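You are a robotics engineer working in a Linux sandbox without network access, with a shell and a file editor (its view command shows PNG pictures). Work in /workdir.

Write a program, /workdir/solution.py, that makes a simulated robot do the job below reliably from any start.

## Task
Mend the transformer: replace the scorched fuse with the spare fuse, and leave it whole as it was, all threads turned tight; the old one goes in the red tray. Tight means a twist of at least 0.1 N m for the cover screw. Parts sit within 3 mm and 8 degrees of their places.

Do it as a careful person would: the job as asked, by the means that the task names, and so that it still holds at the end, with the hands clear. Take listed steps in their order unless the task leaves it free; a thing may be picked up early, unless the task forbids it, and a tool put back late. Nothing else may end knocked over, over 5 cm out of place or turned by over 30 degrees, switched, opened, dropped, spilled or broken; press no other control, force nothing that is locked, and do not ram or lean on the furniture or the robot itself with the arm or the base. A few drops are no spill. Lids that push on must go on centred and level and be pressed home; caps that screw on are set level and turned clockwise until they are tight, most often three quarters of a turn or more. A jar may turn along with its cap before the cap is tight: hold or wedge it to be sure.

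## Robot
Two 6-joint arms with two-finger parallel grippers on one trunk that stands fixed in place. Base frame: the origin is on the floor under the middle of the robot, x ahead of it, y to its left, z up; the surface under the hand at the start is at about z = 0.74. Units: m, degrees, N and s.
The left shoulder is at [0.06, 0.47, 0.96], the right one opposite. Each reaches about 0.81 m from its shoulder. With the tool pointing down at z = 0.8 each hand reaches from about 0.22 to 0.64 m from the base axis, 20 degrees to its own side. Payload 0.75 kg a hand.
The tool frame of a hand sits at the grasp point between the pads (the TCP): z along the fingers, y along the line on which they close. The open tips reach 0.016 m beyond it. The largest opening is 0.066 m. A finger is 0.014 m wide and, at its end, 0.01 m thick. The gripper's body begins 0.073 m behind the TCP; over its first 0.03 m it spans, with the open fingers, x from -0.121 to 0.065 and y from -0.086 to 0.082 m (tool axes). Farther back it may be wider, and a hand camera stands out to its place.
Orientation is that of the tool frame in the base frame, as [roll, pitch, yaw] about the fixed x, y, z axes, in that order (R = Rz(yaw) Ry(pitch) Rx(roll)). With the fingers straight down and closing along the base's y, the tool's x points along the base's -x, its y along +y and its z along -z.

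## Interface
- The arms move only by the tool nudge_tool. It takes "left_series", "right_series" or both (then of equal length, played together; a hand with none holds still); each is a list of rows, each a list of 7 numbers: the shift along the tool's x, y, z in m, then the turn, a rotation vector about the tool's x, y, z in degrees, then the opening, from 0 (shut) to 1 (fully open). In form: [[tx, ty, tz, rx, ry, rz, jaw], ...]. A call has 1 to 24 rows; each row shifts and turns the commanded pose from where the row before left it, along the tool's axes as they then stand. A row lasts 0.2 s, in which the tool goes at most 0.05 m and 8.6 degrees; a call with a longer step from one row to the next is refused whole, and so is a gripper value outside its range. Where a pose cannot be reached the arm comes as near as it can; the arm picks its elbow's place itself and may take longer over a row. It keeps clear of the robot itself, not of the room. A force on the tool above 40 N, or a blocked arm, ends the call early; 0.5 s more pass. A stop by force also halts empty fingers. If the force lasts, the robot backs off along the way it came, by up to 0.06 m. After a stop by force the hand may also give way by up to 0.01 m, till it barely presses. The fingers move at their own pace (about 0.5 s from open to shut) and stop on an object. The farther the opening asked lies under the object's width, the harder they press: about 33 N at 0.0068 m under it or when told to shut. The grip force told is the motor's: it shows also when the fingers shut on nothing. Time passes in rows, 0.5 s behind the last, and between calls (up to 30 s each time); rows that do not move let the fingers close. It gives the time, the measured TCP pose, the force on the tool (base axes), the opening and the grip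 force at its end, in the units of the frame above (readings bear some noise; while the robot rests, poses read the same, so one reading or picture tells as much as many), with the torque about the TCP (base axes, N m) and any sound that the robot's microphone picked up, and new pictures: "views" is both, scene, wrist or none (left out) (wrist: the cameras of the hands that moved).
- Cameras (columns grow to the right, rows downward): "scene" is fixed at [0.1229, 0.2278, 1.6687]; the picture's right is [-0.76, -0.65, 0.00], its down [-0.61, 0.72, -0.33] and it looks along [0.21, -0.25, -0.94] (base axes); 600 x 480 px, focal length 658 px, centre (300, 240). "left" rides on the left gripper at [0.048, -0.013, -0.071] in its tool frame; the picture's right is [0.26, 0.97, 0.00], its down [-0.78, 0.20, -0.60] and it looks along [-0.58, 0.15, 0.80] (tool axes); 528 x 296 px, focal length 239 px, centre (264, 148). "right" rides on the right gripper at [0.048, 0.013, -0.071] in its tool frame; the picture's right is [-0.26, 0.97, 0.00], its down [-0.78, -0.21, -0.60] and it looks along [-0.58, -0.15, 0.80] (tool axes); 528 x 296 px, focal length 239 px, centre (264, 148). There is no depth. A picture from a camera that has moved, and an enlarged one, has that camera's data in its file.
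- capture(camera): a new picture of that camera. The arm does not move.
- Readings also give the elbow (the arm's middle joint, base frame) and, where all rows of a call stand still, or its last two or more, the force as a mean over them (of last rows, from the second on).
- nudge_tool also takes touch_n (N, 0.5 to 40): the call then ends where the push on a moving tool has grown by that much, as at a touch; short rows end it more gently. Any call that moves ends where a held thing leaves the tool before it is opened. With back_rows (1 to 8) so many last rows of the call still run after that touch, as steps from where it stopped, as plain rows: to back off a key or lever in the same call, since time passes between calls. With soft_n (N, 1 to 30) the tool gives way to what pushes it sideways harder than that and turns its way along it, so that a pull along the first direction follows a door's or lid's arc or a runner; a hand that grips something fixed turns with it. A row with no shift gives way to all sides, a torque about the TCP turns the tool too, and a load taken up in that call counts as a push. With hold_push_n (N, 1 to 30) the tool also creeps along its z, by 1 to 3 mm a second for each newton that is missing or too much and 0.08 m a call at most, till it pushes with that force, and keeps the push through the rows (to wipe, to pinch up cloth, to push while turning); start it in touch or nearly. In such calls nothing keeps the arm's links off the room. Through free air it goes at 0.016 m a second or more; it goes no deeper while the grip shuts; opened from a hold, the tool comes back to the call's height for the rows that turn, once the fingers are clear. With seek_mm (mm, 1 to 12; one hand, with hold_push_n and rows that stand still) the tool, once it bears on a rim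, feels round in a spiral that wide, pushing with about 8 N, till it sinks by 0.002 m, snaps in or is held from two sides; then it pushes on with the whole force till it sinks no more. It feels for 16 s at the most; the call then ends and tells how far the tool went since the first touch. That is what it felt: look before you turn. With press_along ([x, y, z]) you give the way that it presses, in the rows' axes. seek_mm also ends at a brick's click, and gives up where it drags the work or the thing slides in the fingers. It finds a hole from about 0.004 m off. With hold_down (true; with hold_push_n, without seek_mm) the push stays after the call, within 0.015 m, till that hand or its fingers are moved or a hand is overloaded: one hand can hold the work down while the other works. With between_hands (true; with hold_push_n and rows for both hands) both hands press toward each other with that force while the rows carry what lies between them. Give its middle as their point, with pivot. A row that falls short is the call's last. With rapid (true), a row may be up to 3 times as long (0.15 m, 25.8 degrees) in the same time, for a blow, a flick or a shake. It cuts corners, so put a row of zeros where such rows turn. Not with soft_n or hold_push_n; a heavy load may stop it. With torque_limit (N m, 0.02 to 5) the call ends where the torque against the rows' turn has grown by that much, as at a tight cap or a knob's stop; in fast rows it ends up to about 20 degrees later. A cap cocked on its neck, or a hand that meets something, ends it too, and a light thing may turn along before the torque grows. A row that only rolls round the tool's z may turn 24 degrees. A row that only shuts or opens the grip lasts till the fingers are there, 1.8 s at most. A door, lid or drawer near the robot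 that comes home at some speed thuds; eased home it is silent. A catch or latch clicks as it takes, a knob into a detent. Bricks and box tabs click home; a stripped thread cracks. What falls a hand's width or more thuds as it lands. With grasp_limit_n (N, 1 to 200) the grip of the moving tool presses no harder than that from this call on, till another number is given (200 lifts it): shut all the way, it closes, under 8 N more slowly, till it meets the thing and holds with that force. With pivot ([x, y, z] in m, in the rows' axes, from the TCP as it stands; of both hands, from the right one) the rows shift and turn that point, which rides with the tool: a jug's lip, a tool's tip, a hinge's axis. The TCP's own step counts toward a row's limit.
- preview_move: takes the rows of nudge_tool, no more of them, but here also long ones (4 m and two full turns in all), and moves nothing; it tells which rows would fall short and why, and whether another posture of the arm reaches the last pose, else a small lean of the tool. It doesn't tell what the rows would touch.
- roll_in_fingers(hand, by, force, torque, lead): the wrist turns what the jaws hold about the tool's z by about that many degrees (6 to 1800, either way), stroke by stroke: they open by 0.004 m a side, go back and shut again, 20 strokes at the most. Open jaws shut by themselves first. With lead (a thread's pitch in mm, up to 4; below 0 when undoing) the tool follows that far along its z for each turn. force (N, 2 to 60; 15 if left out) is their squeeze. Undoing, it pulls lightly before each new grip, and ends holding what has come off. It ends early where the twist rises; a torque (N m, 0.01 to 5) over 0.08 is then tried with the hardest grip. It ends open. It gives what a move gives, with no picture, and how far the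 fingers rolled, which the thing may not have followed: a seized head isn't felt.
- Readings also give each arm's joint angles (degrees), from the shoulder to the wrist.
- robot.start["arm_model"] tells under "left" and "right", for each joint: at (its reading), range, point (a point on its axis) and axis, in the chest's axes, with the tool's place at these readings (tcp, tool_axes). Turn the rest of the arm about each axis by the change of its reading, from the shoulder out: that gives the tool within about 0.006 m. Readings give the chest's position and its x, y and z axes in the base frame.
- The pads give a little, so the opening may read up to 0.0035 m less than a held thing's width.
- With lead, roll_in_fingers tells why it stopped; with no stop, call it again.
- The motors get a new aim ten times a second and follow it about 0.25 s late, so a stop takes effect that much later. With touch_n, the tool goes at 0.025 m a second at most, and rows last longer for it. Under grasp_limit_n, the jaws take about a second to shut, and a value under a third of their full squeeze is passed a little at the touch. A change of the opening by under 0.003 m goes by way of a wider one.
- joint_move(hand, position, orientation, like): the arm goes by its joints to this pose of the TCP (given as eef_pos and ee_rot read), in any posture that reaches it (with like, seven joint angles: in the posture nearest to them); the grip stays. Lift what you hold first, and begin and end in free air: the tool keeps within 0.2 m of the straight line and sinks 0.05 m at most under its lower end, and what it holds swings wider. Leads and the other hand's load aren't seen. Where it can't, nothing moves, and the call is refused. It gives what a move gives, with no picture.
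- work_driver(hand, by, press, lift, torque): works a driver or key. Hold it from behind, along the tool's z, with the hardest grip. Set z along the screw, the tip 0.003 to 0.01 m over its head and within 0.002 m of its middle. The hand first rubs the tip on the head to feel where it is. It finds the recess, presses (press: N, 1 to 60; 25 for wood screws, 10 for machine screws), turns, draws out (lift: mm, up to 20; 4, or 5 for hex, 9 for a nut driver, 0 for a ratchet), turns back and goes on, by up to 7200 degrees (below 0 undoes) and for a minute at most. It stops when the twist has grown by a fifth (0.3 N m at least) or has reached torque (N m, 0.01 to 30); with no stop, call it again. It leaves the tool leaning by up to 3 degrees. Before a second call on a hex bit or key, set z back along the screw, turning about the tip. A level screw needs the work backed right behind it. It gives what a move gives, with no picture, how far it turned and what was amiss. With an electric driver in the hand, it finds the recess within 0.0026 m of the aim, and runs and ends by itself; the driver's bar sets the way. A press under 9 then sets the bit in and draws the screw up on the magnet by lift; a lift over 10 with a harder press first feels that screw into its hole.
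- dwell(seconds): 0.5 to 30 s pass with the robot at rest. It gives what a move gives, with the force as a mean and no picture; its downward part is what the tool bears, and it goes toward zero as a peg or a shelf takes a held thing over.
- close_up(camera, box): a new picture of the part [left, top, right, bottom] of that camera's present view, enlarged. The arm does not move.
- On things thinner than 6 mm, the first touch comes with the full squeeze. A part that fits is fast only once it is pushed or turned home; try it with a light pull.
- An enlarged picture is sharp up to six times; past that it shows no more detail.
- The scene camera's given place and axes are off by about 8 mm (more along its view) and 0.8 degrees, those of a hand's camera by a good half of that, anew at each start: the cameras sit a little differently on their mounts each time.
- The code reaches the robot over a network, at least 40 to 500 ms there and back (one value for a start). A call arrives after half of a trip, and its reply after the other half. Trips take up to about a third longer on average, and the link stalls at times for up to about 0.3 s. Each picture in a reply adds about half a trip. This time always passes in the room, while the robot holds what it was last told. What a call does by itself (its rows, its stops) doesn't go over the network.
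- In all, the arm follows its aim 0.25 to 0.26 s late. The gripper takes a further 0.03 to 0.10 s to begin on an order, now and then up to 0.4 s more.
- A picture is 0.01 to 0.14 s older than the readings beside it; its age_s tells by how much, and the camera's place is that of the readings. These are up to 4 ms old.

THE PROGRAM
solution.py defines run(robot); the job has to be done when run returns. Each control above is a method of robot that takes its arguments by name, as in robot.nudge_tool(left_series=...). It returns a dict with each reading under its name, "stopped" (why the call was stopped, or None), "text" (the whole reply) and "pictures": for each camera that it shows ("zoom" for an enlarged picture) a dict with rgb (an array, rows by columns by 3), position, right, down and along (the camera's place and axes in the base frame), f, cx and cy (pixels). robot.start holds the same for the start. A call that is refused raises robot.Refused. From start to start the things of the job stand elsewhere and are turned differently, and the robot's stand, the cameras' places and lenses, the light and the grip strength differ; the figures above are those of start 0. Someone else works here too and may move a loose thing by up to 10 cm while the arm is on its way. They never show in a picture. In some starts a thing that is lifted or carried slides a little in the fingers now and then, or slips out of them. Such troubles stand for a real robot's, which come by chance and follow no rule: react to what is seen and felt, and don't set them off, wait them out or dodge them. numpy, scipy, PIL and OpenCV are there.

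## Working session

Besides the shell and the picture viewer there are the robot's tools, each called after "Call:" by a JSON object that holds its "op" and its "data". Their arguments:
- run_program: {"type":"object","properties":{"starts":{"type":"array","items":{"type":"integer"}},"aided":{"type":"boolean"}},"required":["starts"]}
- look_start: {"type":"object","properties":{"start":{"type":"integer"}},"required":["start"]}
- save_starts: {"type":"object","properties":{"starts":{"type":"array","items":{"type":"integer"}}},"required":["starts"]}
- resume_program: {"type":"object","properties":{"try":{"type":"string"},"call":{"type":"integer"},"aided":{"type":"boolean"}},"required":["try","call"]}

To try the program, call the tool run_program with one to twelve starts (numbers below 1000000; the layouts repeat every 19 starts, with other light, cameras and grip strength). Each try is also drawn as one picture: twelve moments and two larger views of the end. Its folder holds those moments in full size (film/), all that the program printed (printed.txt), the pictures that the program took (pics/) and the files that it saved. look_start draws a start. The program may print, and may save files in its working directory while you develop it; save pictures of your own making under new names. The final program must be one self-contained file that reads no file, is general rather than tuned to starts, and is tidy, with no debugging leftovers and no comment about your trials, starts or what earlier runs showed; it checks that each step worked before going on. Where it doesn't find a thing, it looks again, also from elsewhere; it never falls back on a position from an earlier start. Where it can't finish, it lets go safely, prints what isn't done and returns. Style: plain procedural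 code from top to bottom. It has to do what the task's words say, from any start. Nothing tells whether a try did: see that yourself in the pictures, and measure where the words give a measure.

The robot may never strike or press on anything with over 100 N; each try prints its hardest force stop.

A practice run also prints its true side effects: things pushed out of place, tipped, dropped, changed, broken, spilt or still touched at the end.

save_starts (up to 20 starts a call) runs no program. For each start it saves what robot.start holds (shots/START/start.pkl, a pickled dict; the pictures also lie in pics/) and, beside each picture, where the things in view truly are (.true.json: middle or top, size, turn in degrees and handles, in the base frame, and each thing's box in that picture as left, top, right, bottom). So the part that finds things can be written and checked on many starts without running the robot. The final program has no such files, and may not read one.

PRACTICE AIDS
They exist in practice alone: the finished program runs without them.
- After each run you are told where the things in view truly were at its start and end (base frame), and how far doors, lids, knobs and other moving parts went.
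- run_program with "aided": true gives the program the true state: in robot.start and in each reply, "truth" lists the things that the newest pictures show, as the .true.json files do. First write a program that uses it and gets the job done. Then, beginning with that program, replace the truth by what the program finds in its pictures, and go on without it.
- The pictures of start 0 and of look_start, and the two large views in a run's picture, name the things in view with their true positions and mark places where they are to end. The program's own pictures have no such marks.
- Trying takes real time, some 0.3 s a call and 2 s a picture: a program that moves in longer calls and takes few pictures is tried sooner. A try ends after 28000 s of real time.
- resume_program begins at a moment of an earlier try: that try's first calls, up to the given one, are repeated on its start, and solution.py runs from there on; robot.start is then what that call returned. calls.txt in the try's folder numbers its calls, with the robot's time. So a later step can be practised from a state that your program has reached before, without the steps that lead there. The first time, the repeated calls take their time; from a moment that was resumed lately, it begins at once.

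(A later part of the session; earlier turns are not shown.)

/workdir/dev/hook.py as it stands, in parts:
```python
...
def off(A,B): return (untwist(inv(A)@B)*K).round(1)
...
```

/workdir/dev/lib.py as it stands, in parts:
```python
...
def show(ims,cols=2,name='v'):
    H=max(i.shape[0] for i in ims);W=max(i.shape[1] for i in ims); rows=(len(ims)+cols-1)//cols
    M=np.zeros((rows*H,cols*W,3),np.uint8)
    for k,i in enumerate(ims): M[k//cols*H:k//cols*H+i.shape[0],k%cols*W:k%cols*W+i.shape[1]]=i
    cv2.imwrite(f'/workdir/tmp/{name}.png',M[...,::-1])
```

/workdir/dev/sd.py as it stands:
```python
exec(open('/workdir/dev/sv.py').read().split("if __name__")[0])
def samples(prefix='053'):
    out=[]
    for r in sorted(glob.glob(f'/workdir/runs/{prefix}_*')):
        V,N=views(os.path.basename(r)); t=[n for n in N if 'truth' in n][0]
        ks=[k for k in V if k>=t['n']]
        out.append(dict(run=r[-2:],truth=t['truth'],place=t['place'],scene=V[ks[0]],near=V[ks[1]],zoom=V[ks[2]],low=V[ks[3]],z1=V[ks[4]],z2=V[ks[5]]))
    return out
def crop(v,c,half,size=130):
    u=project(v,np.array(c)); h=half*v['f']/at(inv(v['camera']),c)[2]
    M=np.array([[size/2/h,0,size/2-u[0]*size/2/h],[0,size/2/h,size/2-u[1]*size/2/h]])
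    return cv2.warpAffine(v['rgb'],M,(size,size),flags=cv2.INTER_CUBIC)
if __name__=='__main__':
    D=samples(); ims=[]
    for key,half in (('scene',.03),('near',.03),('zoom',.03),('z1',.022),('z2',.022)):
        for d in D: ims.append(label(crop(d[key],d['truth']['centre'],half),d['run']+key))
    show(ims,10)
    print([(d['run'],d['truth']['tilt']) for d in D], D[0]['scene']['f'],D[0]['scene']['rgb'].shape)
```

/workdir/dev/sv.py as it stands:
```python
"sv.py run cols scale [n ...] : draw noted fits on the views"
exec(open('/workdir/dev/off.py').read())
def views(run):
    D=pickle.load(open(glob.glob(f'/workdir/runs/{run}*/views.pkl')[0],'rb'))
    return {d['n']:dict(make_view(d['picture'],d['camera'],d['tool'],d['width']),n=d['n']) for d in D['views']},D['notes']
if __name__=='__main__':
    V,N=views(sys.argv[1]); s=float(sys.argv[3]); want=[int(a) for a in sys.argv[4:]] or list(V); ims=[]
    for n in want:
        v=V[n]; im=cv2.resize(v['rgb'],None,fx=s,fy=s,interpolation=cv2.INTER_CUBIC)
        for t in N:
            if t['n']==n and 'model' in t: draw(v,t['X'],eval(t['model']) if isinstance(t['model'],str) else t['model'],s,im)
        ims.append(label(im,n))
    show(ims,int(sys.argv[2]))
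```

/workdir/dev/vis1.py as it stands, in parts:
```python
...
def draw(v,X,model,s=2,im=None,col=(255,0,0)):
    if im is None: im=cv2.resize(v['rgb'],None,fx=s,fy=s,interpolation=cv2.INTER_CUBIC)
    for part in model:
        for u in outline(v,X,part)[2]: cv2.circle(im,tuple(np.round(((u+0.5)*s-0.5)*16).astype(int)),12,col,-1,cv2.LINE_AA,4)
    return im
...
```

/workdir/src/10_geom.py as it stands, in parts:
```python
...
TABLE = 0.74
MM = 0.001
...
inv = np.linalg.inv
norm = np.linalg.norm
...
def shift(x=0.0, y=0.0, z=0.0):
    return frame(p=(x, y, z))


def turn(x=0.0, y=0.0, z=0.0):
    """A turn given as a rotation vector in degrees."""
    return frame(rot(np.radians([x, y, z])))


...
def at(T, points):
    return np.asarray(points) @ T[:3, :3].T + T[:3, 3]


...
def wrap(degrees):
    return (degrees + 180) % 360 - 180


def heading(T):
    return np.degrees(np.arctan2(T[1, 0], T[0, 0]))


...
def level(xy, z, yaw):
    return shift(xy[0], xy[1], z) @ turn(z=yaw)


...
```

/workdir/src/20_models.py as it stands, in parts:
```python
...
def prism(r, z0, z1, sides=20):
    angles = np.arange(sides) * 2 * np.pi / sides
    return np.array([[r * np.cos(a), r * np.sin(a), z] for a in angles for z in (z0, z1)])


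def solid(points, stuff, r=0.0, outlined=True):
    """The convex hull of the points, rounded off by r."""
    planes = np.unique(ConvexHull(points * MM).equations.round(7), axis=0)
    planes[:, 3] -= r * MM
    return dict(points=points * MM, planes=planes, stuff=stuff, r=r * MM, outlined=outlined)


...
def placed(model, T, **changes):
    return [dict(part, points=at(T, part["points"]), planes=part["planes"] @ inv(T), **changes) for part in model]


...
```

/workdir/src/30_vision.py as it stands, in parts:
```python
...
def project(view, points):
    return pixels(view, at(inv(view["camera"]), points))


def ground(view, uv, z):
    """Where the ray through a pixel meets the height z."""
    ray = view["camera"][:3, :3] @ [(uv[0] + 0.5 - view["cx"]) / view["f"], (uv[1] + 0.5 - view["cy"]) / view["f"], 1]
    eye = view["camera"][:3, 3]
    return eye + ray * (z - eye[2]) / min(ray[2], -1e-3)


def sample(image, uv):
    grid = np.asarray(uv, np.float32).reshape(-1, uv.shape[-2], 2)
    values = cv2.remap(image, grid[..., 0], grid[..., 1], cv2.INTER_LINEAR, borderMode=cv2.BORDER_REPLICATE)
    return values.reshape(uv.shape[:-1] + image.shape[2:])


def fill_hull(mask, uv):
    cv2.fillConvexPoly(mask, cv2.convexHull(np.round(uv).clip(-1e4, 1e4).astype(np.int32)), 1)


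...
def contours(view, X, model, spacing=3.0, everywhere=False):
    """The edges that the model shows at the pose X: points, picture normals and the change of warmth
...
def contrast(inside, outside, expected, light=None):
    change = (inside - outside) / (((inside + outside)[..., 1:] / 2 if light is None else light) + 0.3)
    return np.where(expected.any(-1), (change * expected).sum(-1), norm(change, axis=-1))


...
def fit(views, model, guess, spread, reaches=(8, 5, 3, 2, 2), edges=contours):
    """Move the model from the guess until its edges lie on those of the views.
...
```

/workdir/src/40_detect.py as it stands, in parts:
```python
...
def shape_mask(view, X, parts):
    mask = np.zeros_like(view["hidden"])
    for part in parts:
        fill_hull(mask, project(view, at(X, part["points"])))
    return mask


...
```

View /workdir/tmp/v.png

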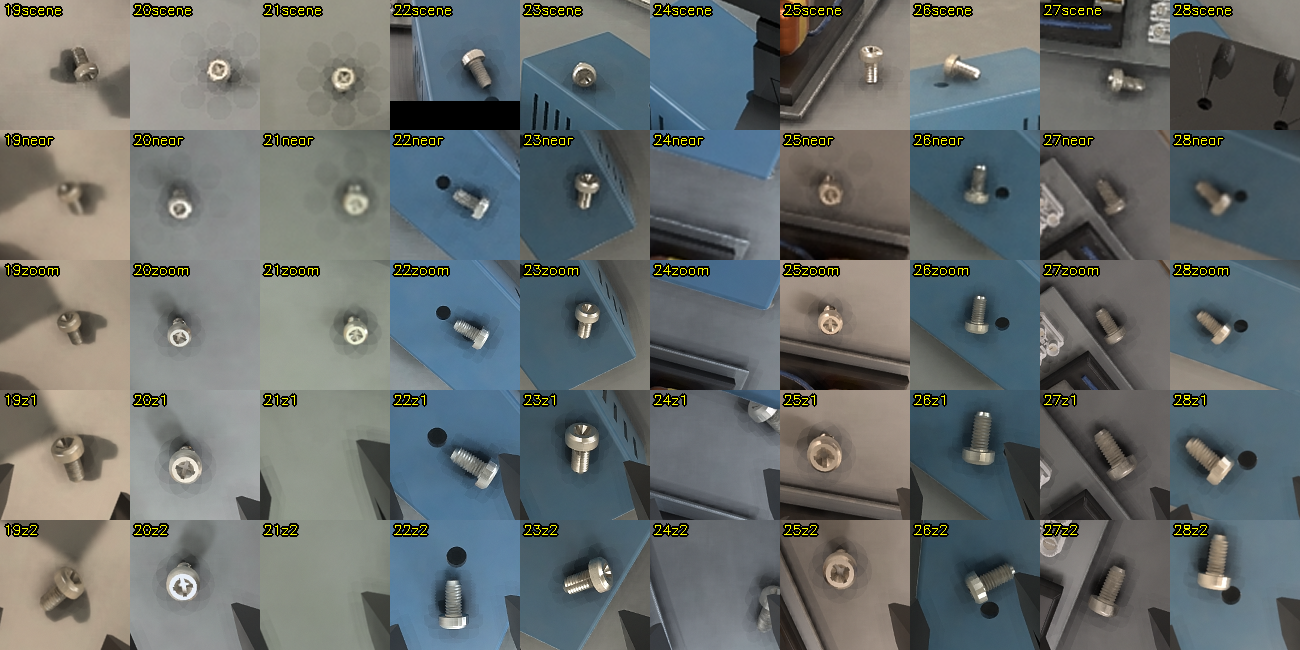

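```bash
cd /workdir; cat > dev/sc1.py <<'EOF'
exec(open('/workdir/dev/sd.py').read().split("if __name__")[0])
SCREW = [solid(np.r_[prism(5.5, -2, 0.8), prism(4, 0.8, 2)], "metal"), solid(prism(2.9, -14, -2), "metal")]
RESTING = {76: 5.8 * MM, 0: 14 * MM, 180: 2 * MM}
def busy(view,point):
    scale=view['f']/at(inv(view['camera']),point)[2]*MM   # px per mm
    g=np.log(cv2.GaussianBlur(view['rgb'].astype(np.float32).mean(2),(0,0),max(0.7,0.18*scale))+25)
    m=abs(g-cv2.GaussianBlur(g,(0,0),max(1.5,0.6*scale)))
    return np.minimum(m/0.05,1),scale
def spot(view,point,radius,free=None):
    B,scale=busy(view,point)
    best=(-1,None,None); out=[]
    k=lambda r:cv2.getStructuringElement(cv2.MORPH_ELLIPSE,(2*int(r*scale)+1,)*2)
    for tilt,h in RESTING.items():
        for yaw in range(0,360 if tilt==76 else 1,15):
            X=level(point[:2],point[2]+h,yaw); c=project(view,X[:3,3]); n=int(22*scale)
            shape=np.zeros((2*n+1,)*2,np.uint8)
            for p in SCREW: fill_hull(shape,project(view,at(X@turn(y=tilt),p['points']))-c+n)
            ring=cv2.dilate(shape,k(4))-cv2.dilate(shape,k(1))
            R=cv2.filter2D(B,-1,(shape/shape.sum()-1.5*ring/ring.sum()).astype(np.float32))
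            yy,xx=np.indices(R.shape); R[np.hypot(xx-c[0],yy-c[1])>radius/MM*scale]=-1; R[view['hidden']>0]=-1
            v,u=np.unravel_index(R.argmax(),R.shape)
            out.append((R[v,u],tilt,level(ground(view,(u,v),X[2,3])[:2],X[2,3],yaw)))
    return sorted(out,key=lambda o:-o[0]),B
if __name__=='__main__':
    D=samples(); ims=[]; rows={k:[] for k in range(6)}
    for d in D:
        c=np.array(d['truth']['centre']); p=np.r_[c[:2],TABLE if c[2]<.77 else TABLE+.055]
        for j,key in enumerate(('zoom','z1','z2')):
            v=d[key]; t=time.time(); o,B=spot(v,p,0.03); s,tilt,X=o[0]
            other=max(q[0] for q in o if q[1]!=tilt); flip=max([q[0] for q in o if q[1]==76 and abs(wrap(heading(q[2])-heading(X)))>80],default=0)
            m=placed(SCREW,turn(y=tilt)); Y,share=fit([v],m,X,[2*MM,2*MM,3*MM,.1,.1,10],(3,2,2))
            print(d['run'],key,f'{s:.2f} other {other:.2f} flip {flip:.2f} tilt {tilt}/{d["truth"]["tilt"]} yaw {heading(X):.0f} {heading(Y):.0f} share {share:.2f}',off(X,Y)[:3],f'{time.time()-t:.1f}s')
            w=dict(v,rgb=draw(v,Y,m,1)); rows[2*j].append(crop(w,X[:3,3],.018)); rows[2*j+1].append(crop(dict(v,rgb=np.dstack([B*255]*3).astype(np.uint8)),X[:3,3],.018))
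    show(sum(rows.values(),[]),10)
EOF
python3 dev/sc1.py
```

```text
Traceback (most recent call last):
  File "/workdir/dev/sc1.py", line 1, in <module>
    exec(open('/workdir/dev/sd.py').read().split("if __name__")[0])
    ~~~~^^^^^^^^^^^^^^^^^^^^^^^^^^^^^^^^^^^^^^^^^^^^^^^^^^^^^^^^^^^
  File "<string>", line 1
    exec(open('/workdir/dev/sv.py').read().split("
                                                 ^
SyntaxError: unterminated string literal (detected at line 1)
```

View /workdir/tmp/v.png

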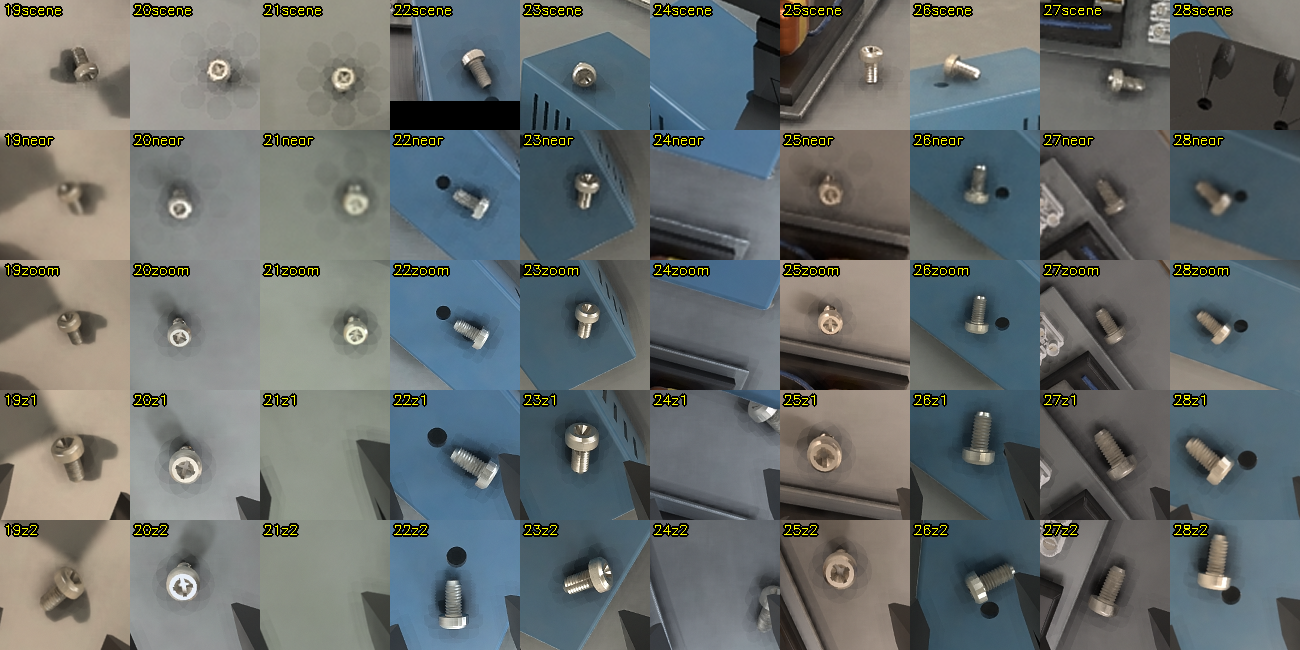

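```bash
cd /workdir; sed -i '1s/.*/exec(open("\/workdir\/dev\/sd.py").read().split("\\nif __name__")[0])/' dev/sc1.py; python3 dev/sc1.py
```

```text
19 zoom 0.37 other 0.26 flip 0.27 tilt 76/76 yaw 165 162 share 0.66 [-0.4 -0.2 -1.1] 0.5s
19 z1 0.36 other 0.24 flip 0.31 tilt 76/76 yaw 150 152 share 0.36 [-0.2  0.2 -1.8] 0.5s
19 z2 0.33 other 0.24 flip 0.33 tilt 76/76 yaw 165 162 share 0.55 [ 0.2  0.  -0.9] 0.5s
20 zoom 0.54 other 0.48 flip 0.39 tilt 0/0 yaw 0 -4 share 0.74 [-0.   0.5 -1.5] 0.5s
20 z1 0.47 other 0.43 flip 0.35 tilt 0/0 yaw 0 0 share 0.70 [ 0.6  0.1 -1. ] 0.5s
20 z2 0.50 other 0.45 flip 0.41 tilt 0/0 yaw 0 -0 share 0.61 [-0.2  0.  -1.3] 0.5s
21 zoom 0.43 other 0.41 flip 0.31 tilt 0/0 yaw 0 -1 share 0.69 [ 0.2  0.7 -1.6] 0.4s
21 z1 0.32 other 0.15 flip 0.21 tilt 76/0 yaw -105 -105 share 0.00 [0. 0. 0.] 0.5s
21 z2 0.22 other 0.13 flip 0.19 tilt 76/0 yaw -150 -150 share 0.00 [0. 0. 0.] 0.5s
22 zoom 0.37 other 0.31 flip 0.31 tilt 76/76 yaw 75 81 share 0.81 [-0.3  0.2 -1.3] 0.4s
22 z1 0.34 other 0.27 flip 0.30 tilt 76/76 yaw 75 77 share 0.41 [-0.3  0.3  0.5] 0.5s
22 z2 0.37 other 0.34 flip 0.36 tilt 76/76 yaw 90 84 share 0.76 [ 1.  -0.7 -3.4] 0.5s
23 zoom 0.37 other 0.31 flip 0.32 tilt 76/76 yaw -150 -155 share 0.75 [ 0.5 -0.5 -0.7] 0.5s
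23 z1 0.31 other 0.29 flip 0.30 tilt 76/76 yaw -150 -155 share 0.64 [-0.3 -0.9 -2. ] 0.5s
23 z2 0.29 other 0.27 flip 0.27 tilt 0/76 yaw 0 -1 share 0.23 [0.3 0.6 0.1] 0.5s
24 zoom 0.15 other 0.13 flip 0.15 tilt 76/76 yaw -150 -149 share 0.38 [-0.2  0.6  0.2] 0.4s
24 z1 0.31 other 0.21 flip 0.25 tilt 76/76 yaw 105 101 share 0.25 [-0.2 -0.1  0.4] 0.5s
24 z2 0.31 other 0.18 flip 0.30 tilt 76/76 yaw 60 61 share 0.47 [-0.1  0.3  0.3] 0.5s
25 zoom 0.51 other 0.43 flip 0.33 tilt 0/0 yaw 0 4 share 0.80 [ 0.7  0.4 -1.2] 0.5s
25 z1 0.40 other 0.35 flip 0.26 tilt 0/0 yaw 0 -2 share 0.62 [-0.3 -0.1  0.6] 0.5s
25 z2 0.43 other 0.39 flip 0.32 tilt 0/0 yaw 0 1 share 0.70 [-0.  -0.1 -0. ] 0.7s
26 zoom 0.43 other 0.29 flip 0.30 tilt 76/76 yaw 0 -2 share 0.85 [ 0.9  0.3 -2.5] 0.5s
26 z1 0.39 other 0.26 flip 0.23 tilt 76/76 yaw 0 -2 share 0.80 [-0.2 -0.3  0.1] 0.6s
26 z2 0.38 other 0.25 flip 0.37 tilt 76/76 yaw 90 96 share 0.27 [-0.6  0.6  0.4] 0.6s
27 zoom 0.21 other 0.17 flip 0.16 tilt 76/76 yaw 90 86 share 0.77 [ 0.7 -1.  -1.7] 0.5s
27 z1 0.22 other 0.15 flip 0.17 tilt 76/76 yaw 90 91 share 0.54 [-0.  -0.   0.1] 0.5s
27 z2 0.24 other 0.16 flip 0.20 tilt 76/76 yaw 90 84 share 0.86 [ 0.1 -0.8 -0.7] 0.5s
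28 zoom 0.34 other 0.26 flip 0.33 tilt 76/76 yaw -60 -62 share 0.46 [ 0.1 -0.1 -0.4] 0.5s
28 z1 0.32 other 0.25 flip 0.28 tilt 76/76 yaw -60 -60 share 0.35 [-0.1 -0.1  0.8] 0.5s
28 z2 0.35 other 0.32 flip 0.33 tilt 76/76 yaw -60 -64 share 0.32 [ 0.1 -0.2 -0.7] 0.5s
```

```bash
cd /workdir; cat > dev/sc2.py <<'EOF'
exec(open("/workdir/dev/sd.py").read().split("\nif __name__")[0])
SCREW = [solid(np.r_[prism(5.5, -2, 0.8), prism(4, 0.8, 2)], "metal"), solid(prism(2.9, -14, -2), "metal")]
RESTING = {76: 5.8 * MM, 0: 14 * MM, 180: 2 * MM}
def spot(view,point,radius):
    scale=view['f']/at(inv(view['camera']),point)[2]*MM   # px per mm
    blur=lambda im,mm:cv2.GaussianBlur(im,(0,0),max(0.7,mm*scale))
    g=np.log(blur(view['rgb'].astype(np.float32).mean(2),0.18)+25)
    B=np.minimum(abs(g-blur(g,0.6))/0.05,1)
    R=blur(B,3.5)-1.3*blur(B,9)
    c=project(view,point+[0,0,.005]); yy,xx=np.indices(R.shape); R[np.hypot(xx-c[0],yy-c[1])>radius/MM*scale]=-1; R[view['hidden']>0]=-1
    v,u=np.unravel_index(R.argmax(),R.shape)
    k=lambda r:cv2.getStructuringElement(cv2.MORPH_ELLIPSE,(2*int(r*scale)+1,)*2)
    out=[]
    for tilt,h in RESTING.items():
        m=placed(SCREW,turn(y=tilt)); mid=at(turn(y=tilt),[0,0,-4*MM])
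        for yaw in range(0,360 if tilt==76 else 1,20):
            X=shift(*ground(view,(u,v),point[2]+h+mid[2]))@turn(z=yaw)@shift(*-mid)
            Y,share=fit([view],m,X,[3*MM,3*MM,2*MM,.1,.1,10],(5,4,3,2,2))
            shape=shape_mask(view,Y,m); ring=cv2.dilate(shape,k(4))-cv2.dilate(shape,k(1))
            reg=B[shape>0].mean()-1.5*B[ring>0].mean() if shape.any() and ring.any() else 0
            out.append((share*reg,tilt,Y,share,reg))
    return sorted(out,key=lambda o:-o[0]),B,R.max()
if __name__=='__main__':
    D=samples(); ims=[]; rows={k:[] for k in range(3)}
    for d in D:
        c=np.array(d['truth']['centre']); p=np.r_[c[:2],TABLE if c[2]<.77 else TABLE+.055]
        for j,key in enumerate(('zoom','z1','z2')):
            v=d[key]; t=time.time(); o,B,r=spot(v,p,0.03); s,tilt,X,share,reg=o[0]
            other=max(q[0] for q in o if q[1]!=tilt or abs(wrap(heading(q[2])-heading(X)))>30)
            print(d['run'],key,f'{s:.2f} other {other:.2f} tilt {tilt}/{d["truth"]["tilt"]} yaw {heading(X):.0f} share {share:.2f} reg {reg:.2f} blob {r:.2f} {time.time()-t:.1f}s')
            rows[j].append(crop(dict(v,rgb=draw(v,X,placed(SCREW,turn(y=tilt)),1)),X[:3,3],.018))
    show(sum(rows.values(),[]),10)
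EOF
python3 dev/sc2.py
```

```text
19 zoom 0.22 other 0.12 tilt 76/76 yaw 156 share 0.56 reg 0.39 blob 0.23 0.8s
19 z1 0.10 other 0.08 tilt 76/76 yaw 159 share 0.41 reg 0.24 blob 0.23 0.9s
19 z2 0.09 other 0.06 tilt 76/76 yaw 146 share 0.33 reg 0.28 blob 0.22 1.0s
20 zoom 0.22 other 0.19 tilt 76/0 yaw 53 share 0.46 reg 0.47 blob 0.36 0.8s
20 z1 0.32 other 0.19 tilt 0/0 yaw 0 share 0.69 reg 0.46 blob 0.35 0.9s
20 z2 0.22 other 0.15 tilt 180/0 yaw -2 share 0.52 reg 0.42 blob 0.37 0.9s
21 zoom 0.32 other 0.21 tilt 0/0 yaw -4 share 0.76 reg 0.42 blob 0.31 0.8s
21 z1 0.00 other 0.00 tilt 76/0 yaw -0 share 0.00 reg 0.07 blob 0.12 0.8s
21 z2 0.00 other 0.00 tilt 76/0 yaw 0 share 0.00 reg 0.05 blob 0.11 0.9s
22 zoom 0.27 other 0.13 tilt 76/76 yaw 85 share 0.78 reg 0.35 blob 0.25 0.8s
22 z1 0.22 other 0.11 tilt 76/76 yaw 82 share 0.76 reg 0.29 blob 0.24 0.9s
22 z2 0.29 other 0.16 tilt 76/76 yaw 84 share 0.78 reg 0.37 blob 0.27 0.9s
23 zoom 0.13 other 0.10 tilt 180/76 yaw 1 share 0.47 reg 0.27 blob 0.22 0.8s
23 z1 0.12 other 0.09 tilt 180/76 yaw -1 share 0.44 reg 0.26 blob 0.22 0.9s
23 z2 0.11 other 0.07 tilt 76/76 yaw 35 share 0.45 reg 0.25 blob 0.24 0.9s
24 zoom 0.02 other 0.02 tilt 76/76 yaw -53 share 0.36 reg 0.06 blob 0.11 0.8s
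24 z1 0.12 other 0.09 tilt 76/76 yaw 112 share 0.38 reg 0.32 blob 0.23 0.9s
24 z2 0.15 other 0.09 tilt 76/76 yaw -76 share 0.55 reg 0.27 blob 0.19 0.9s
25 zoom 0.41 other 0.19 tilt 0/0 yaw -1 share 0.82 reg 0.50 blob 0.23 0.8s
25 z1 0.27 other 0.09 tilt 0/0 yaw -3 share 0.67 reg 0.40 blob 0.23 0.9s
25 z2 0.28 other 0.17 tilt 0/0 yaw -3 share 0.64 reg 0.44 blob 0.27 0.9s
26 zoom 0.36 other 0.14 tilt 76/76 yaw -3 share 0.86 reg 0.41 blob 0.24 0.8s
26 z1 0.33 other 0.10 tilt 76/76 yaw -2 share 0.85 reg 0.38 blob 0.23 0.5s
26 z2 0.25 other 0.11 tilt 76/76 yaw -2 share 0.90 reg 0.28 blob 0.24 0.5s
27 zoom 0.15 other 0.08 tilt 76/76 yaw 87 share 0.72 reg 0.21 blob 0.15 0.5s
27 z1 0.16 other 0.06 tilt 76/76 yaw 83 share 0.86 reg 0.18 blob 0.14 0.6s
27 z2 0.18 other 0.06 tilt 76/76 yaw 84 share 0.86 reg 0.21 blob 0.13 0.5s
28 zoom 0.08 other 0.08 tilt 0/76 yaw 0 share 0.36 reg 0.21 blob 0.22 0.5s
28 z1 0.22 other 0.09 tilt 76/76 yaw 66 share 0.84 reg 0.26 blob 0.22 0.5s
28 z2 0.11 other 0.11 tilt 180/76 yaw 1 share 0.51 reg 0.22 blob 0.24 0.5s
```

```bash
cd /workdir; cat > dev/sc3.py <<'EOF'
exec(open("/workdir/dev/sd.py").read().split("\nif __name__")[0])
SCREW = [solid(np.r_[prism(5.5, -2, 0.8), prism(4, 0.8, 2)], "metal"), solid(prism(2.9, -14, -2), "metal")]
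RESTING = {76: 5.8 * MM, 0: 14 * MM, 180: 2 * MM}
P=dict(d=0.35,sat=0.12,out=1.6,wo=1.0,wi=0.5)
def spot(view,point,radius):
    scale=view['f']/at(inv(view['camera']),point)[2]*MM   # px per mm
    blur=lambda im,mm:cv2.GaussianBlur(im,(0,0),max(0.7,mm*scale))
    g=np.log(blur(view['rgb'].astype(np.float32).mean(2),0.18)+25)
    B=blur(np.minimum(abs(g-blur(g,0.6))/0.05,1),0.4)
    R=blur(B,3.5)-1.3*blur(B,9)
    c=project(view,point+[0,0,.005]); yy,xx=np.indices(R.shape); R[np.hypot(xx-c[0],yy-c[1])>radius/MM*scale]=-1; R[view['hidden']>0]=-1
    v,u=np.unravel_index(R.argmax(),R.shape)
    grid=np.arange(-4.4,4.5,0.4)*scale; offs=np.array([(a,b) for a in grid for b in grid])
    out=[]
    for tilt,h in RESTING.items():
        m=placed(SCREW,turn(y=tilt)); mid=at(turn(y=tilt),[0,0,-4*MM])
        for yaw in range(0,360 if tilt==76 else 1,10):
          for dz in (-0.04,0,0.04):
            z=point[2]+h+dz*norm(point-view['camera'][:3,3])
            X=shift(*ground(view,(u,v),z+mid[2]))@turn(z=yaw)@shift(*-mid)
            pts,n,_=contours(view,X,m,1.0*scale,everywhere=True)
            uv=project(view,at(X,pts))+offs[:,None]; d=max(1,P['d']*scale)
            e=np.minimum(contrast(sample(view['traits'],uv-d*n),sample(view['traits'],uv+d*n),np.zeros(2))/P['sat'],1)
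            s=(e-P['wo']*sample(B,uv+P['out']*scale*n)+P['wi']*sample(B,uv-P['out']*scale*n)).mean(1)
            out.append((s.max(),tilt,level(ground(view,project(view,X[:3,3])+offs[s.argmax()],z),z,yaw)))
    return sorted(out,key=lambda o:-o[0]),B,R.max()
if __name__=='__main__':
    for a in sys.argv[1:]: k,x=a.split('='); P[k]=float(x)
    D=samples(); ims=[]; rows={k:[] for k in range(3)}
    for d in D:
        c=np.array(d['truth']['centre']); p=np.r_[c[:2],TABLE if c[2]<.77 else TABLE+.055]; line=f"{d['run']} {d['truth']['tilt']:2}: "
        for j,key in enumerate(('zoom','z1','z2')):
            v=d[key]; t=time.time(); o,B,r=spot(v,p,0.03); s,tilt,X=o[0]
            other=max(q[0] for q in o if q[1]!=tilt or abs(wrap(heading(q[2])-heading(X)))>30)
            line+=f'{s:.2f}/{other:.2f} t{tilt:<3} y{heading(X):<5.0f}| '
            rows[j].append(crop(dict(v,rgb=draw(v,X,placed(SCREW,turn(y=tilt)),1)),X[:3,3],.018))
        print(line,f'{time.time()-t:.1f}s')
    show(sum(rows.values(),[]),10)
EOF
python3 dev/sc3.py wi=0.2; python3 dev/sc3.py wi=0 wo=1.5 out=2
```

```text
19 76: 0.67/0.54 t76  y160  | 0.64/0.49 t76  y160  | 0.54/0.38 t76  y160  |  1.3s
20  0: 0.86/0.56 t0   y0    | 0.88/0.64 t0   y0    | 0.88/0.58 t0   y0    |  1.1s
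21  0: 0.77/0.51 t0   y0    | 0.27/0.22 t76  y-70  | 0.33/0.22 t76  y-70  |  0.7s
22 76: 0.67/0.58 t76  y80   | 0.65/0.56 t76  y80   | 0.71/0.64 t76  y80   |  0.7s
23 76: 0.75/0.62 t76  y-150 | 0.70/0.69 t76  y-150 | 0.64/0.49 t76  y-150 |  0.7s
24 76: 0.35/0.34 t180 y0    | 0.51/0.47 t76  y110  | 0.45/0.37 t76  y-100 |  0.7s
25  0: 0.89/0.54 t0   y0    | 0.81/0.66 t0   y0    | 0.75/0.62 t0   y0    |  0.7s
26 76: 0.86/0.55 t76  y0    | 0.84/0.54 t76  y0    | 0.71/0.62 t76  y0    |  0.7s
27 76: 0.59/0.52 t76  y80   | 0.60/0.55 t76  y80   | 0.60/0.56 t76  y80   |  0.7s
28 76: 0.49/0.44 t76  y160  | 0.64/0.57 t76  y70   | 0.61/0.46 t76  y-70  |  1.3s
19 76: 0.47/0.30 t76  y160  | 0.42/0.21 t76  y160  | 0.35/0.15 t76  y160  |  1.3s
20  0: 0.63/0.32 t0   y0    | 0.66/0.42 t0   y0    | 0.67/0.39 t0   y0    |  1.3s
21  0: 0.56/0.29 t0   y0    | 0.13/0.09 t76  y-70  | 0.19/0.08 t76  y-70  |  1.1s
22 76: 0.39/0.31 t76  y80   | 0.30/0.23 t76  y80   | 0.44/0.37 t76  y80   |  1.3s
23 76: 0.52/0.31 t76  y-150 | 0.45/0.35 t76  y-150 | 0.34/0.22 t76  y-160 |  1.3s
24 76: 0.05/0.05 t180 y0    | 0.26/0.25 t76  y-100 | 0.22/0.15 t76  y-100 |  1.3s
25  0: 0.67/0.28 t0   y0    | 0.59/0.46 t0   y0    | 0.51/0.36 t0   y0    |  1.3s
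26 76: 0.66/0.26 t76  y0    | 0.63/0.26 t76  y0    | 0.48/0.39 t76  y0    |  1.2s
27 76: 0.35/0.22 t76  y80   | 0.33/0.22 t76  y80   | 0.32/0.20 t76  y80   |  1.3s
28 76: 0.29/0.24 t76  y160  | 0.38/0.33 t76  y60   | 0.41/0.24 t76  y-70  |  0.7s
```

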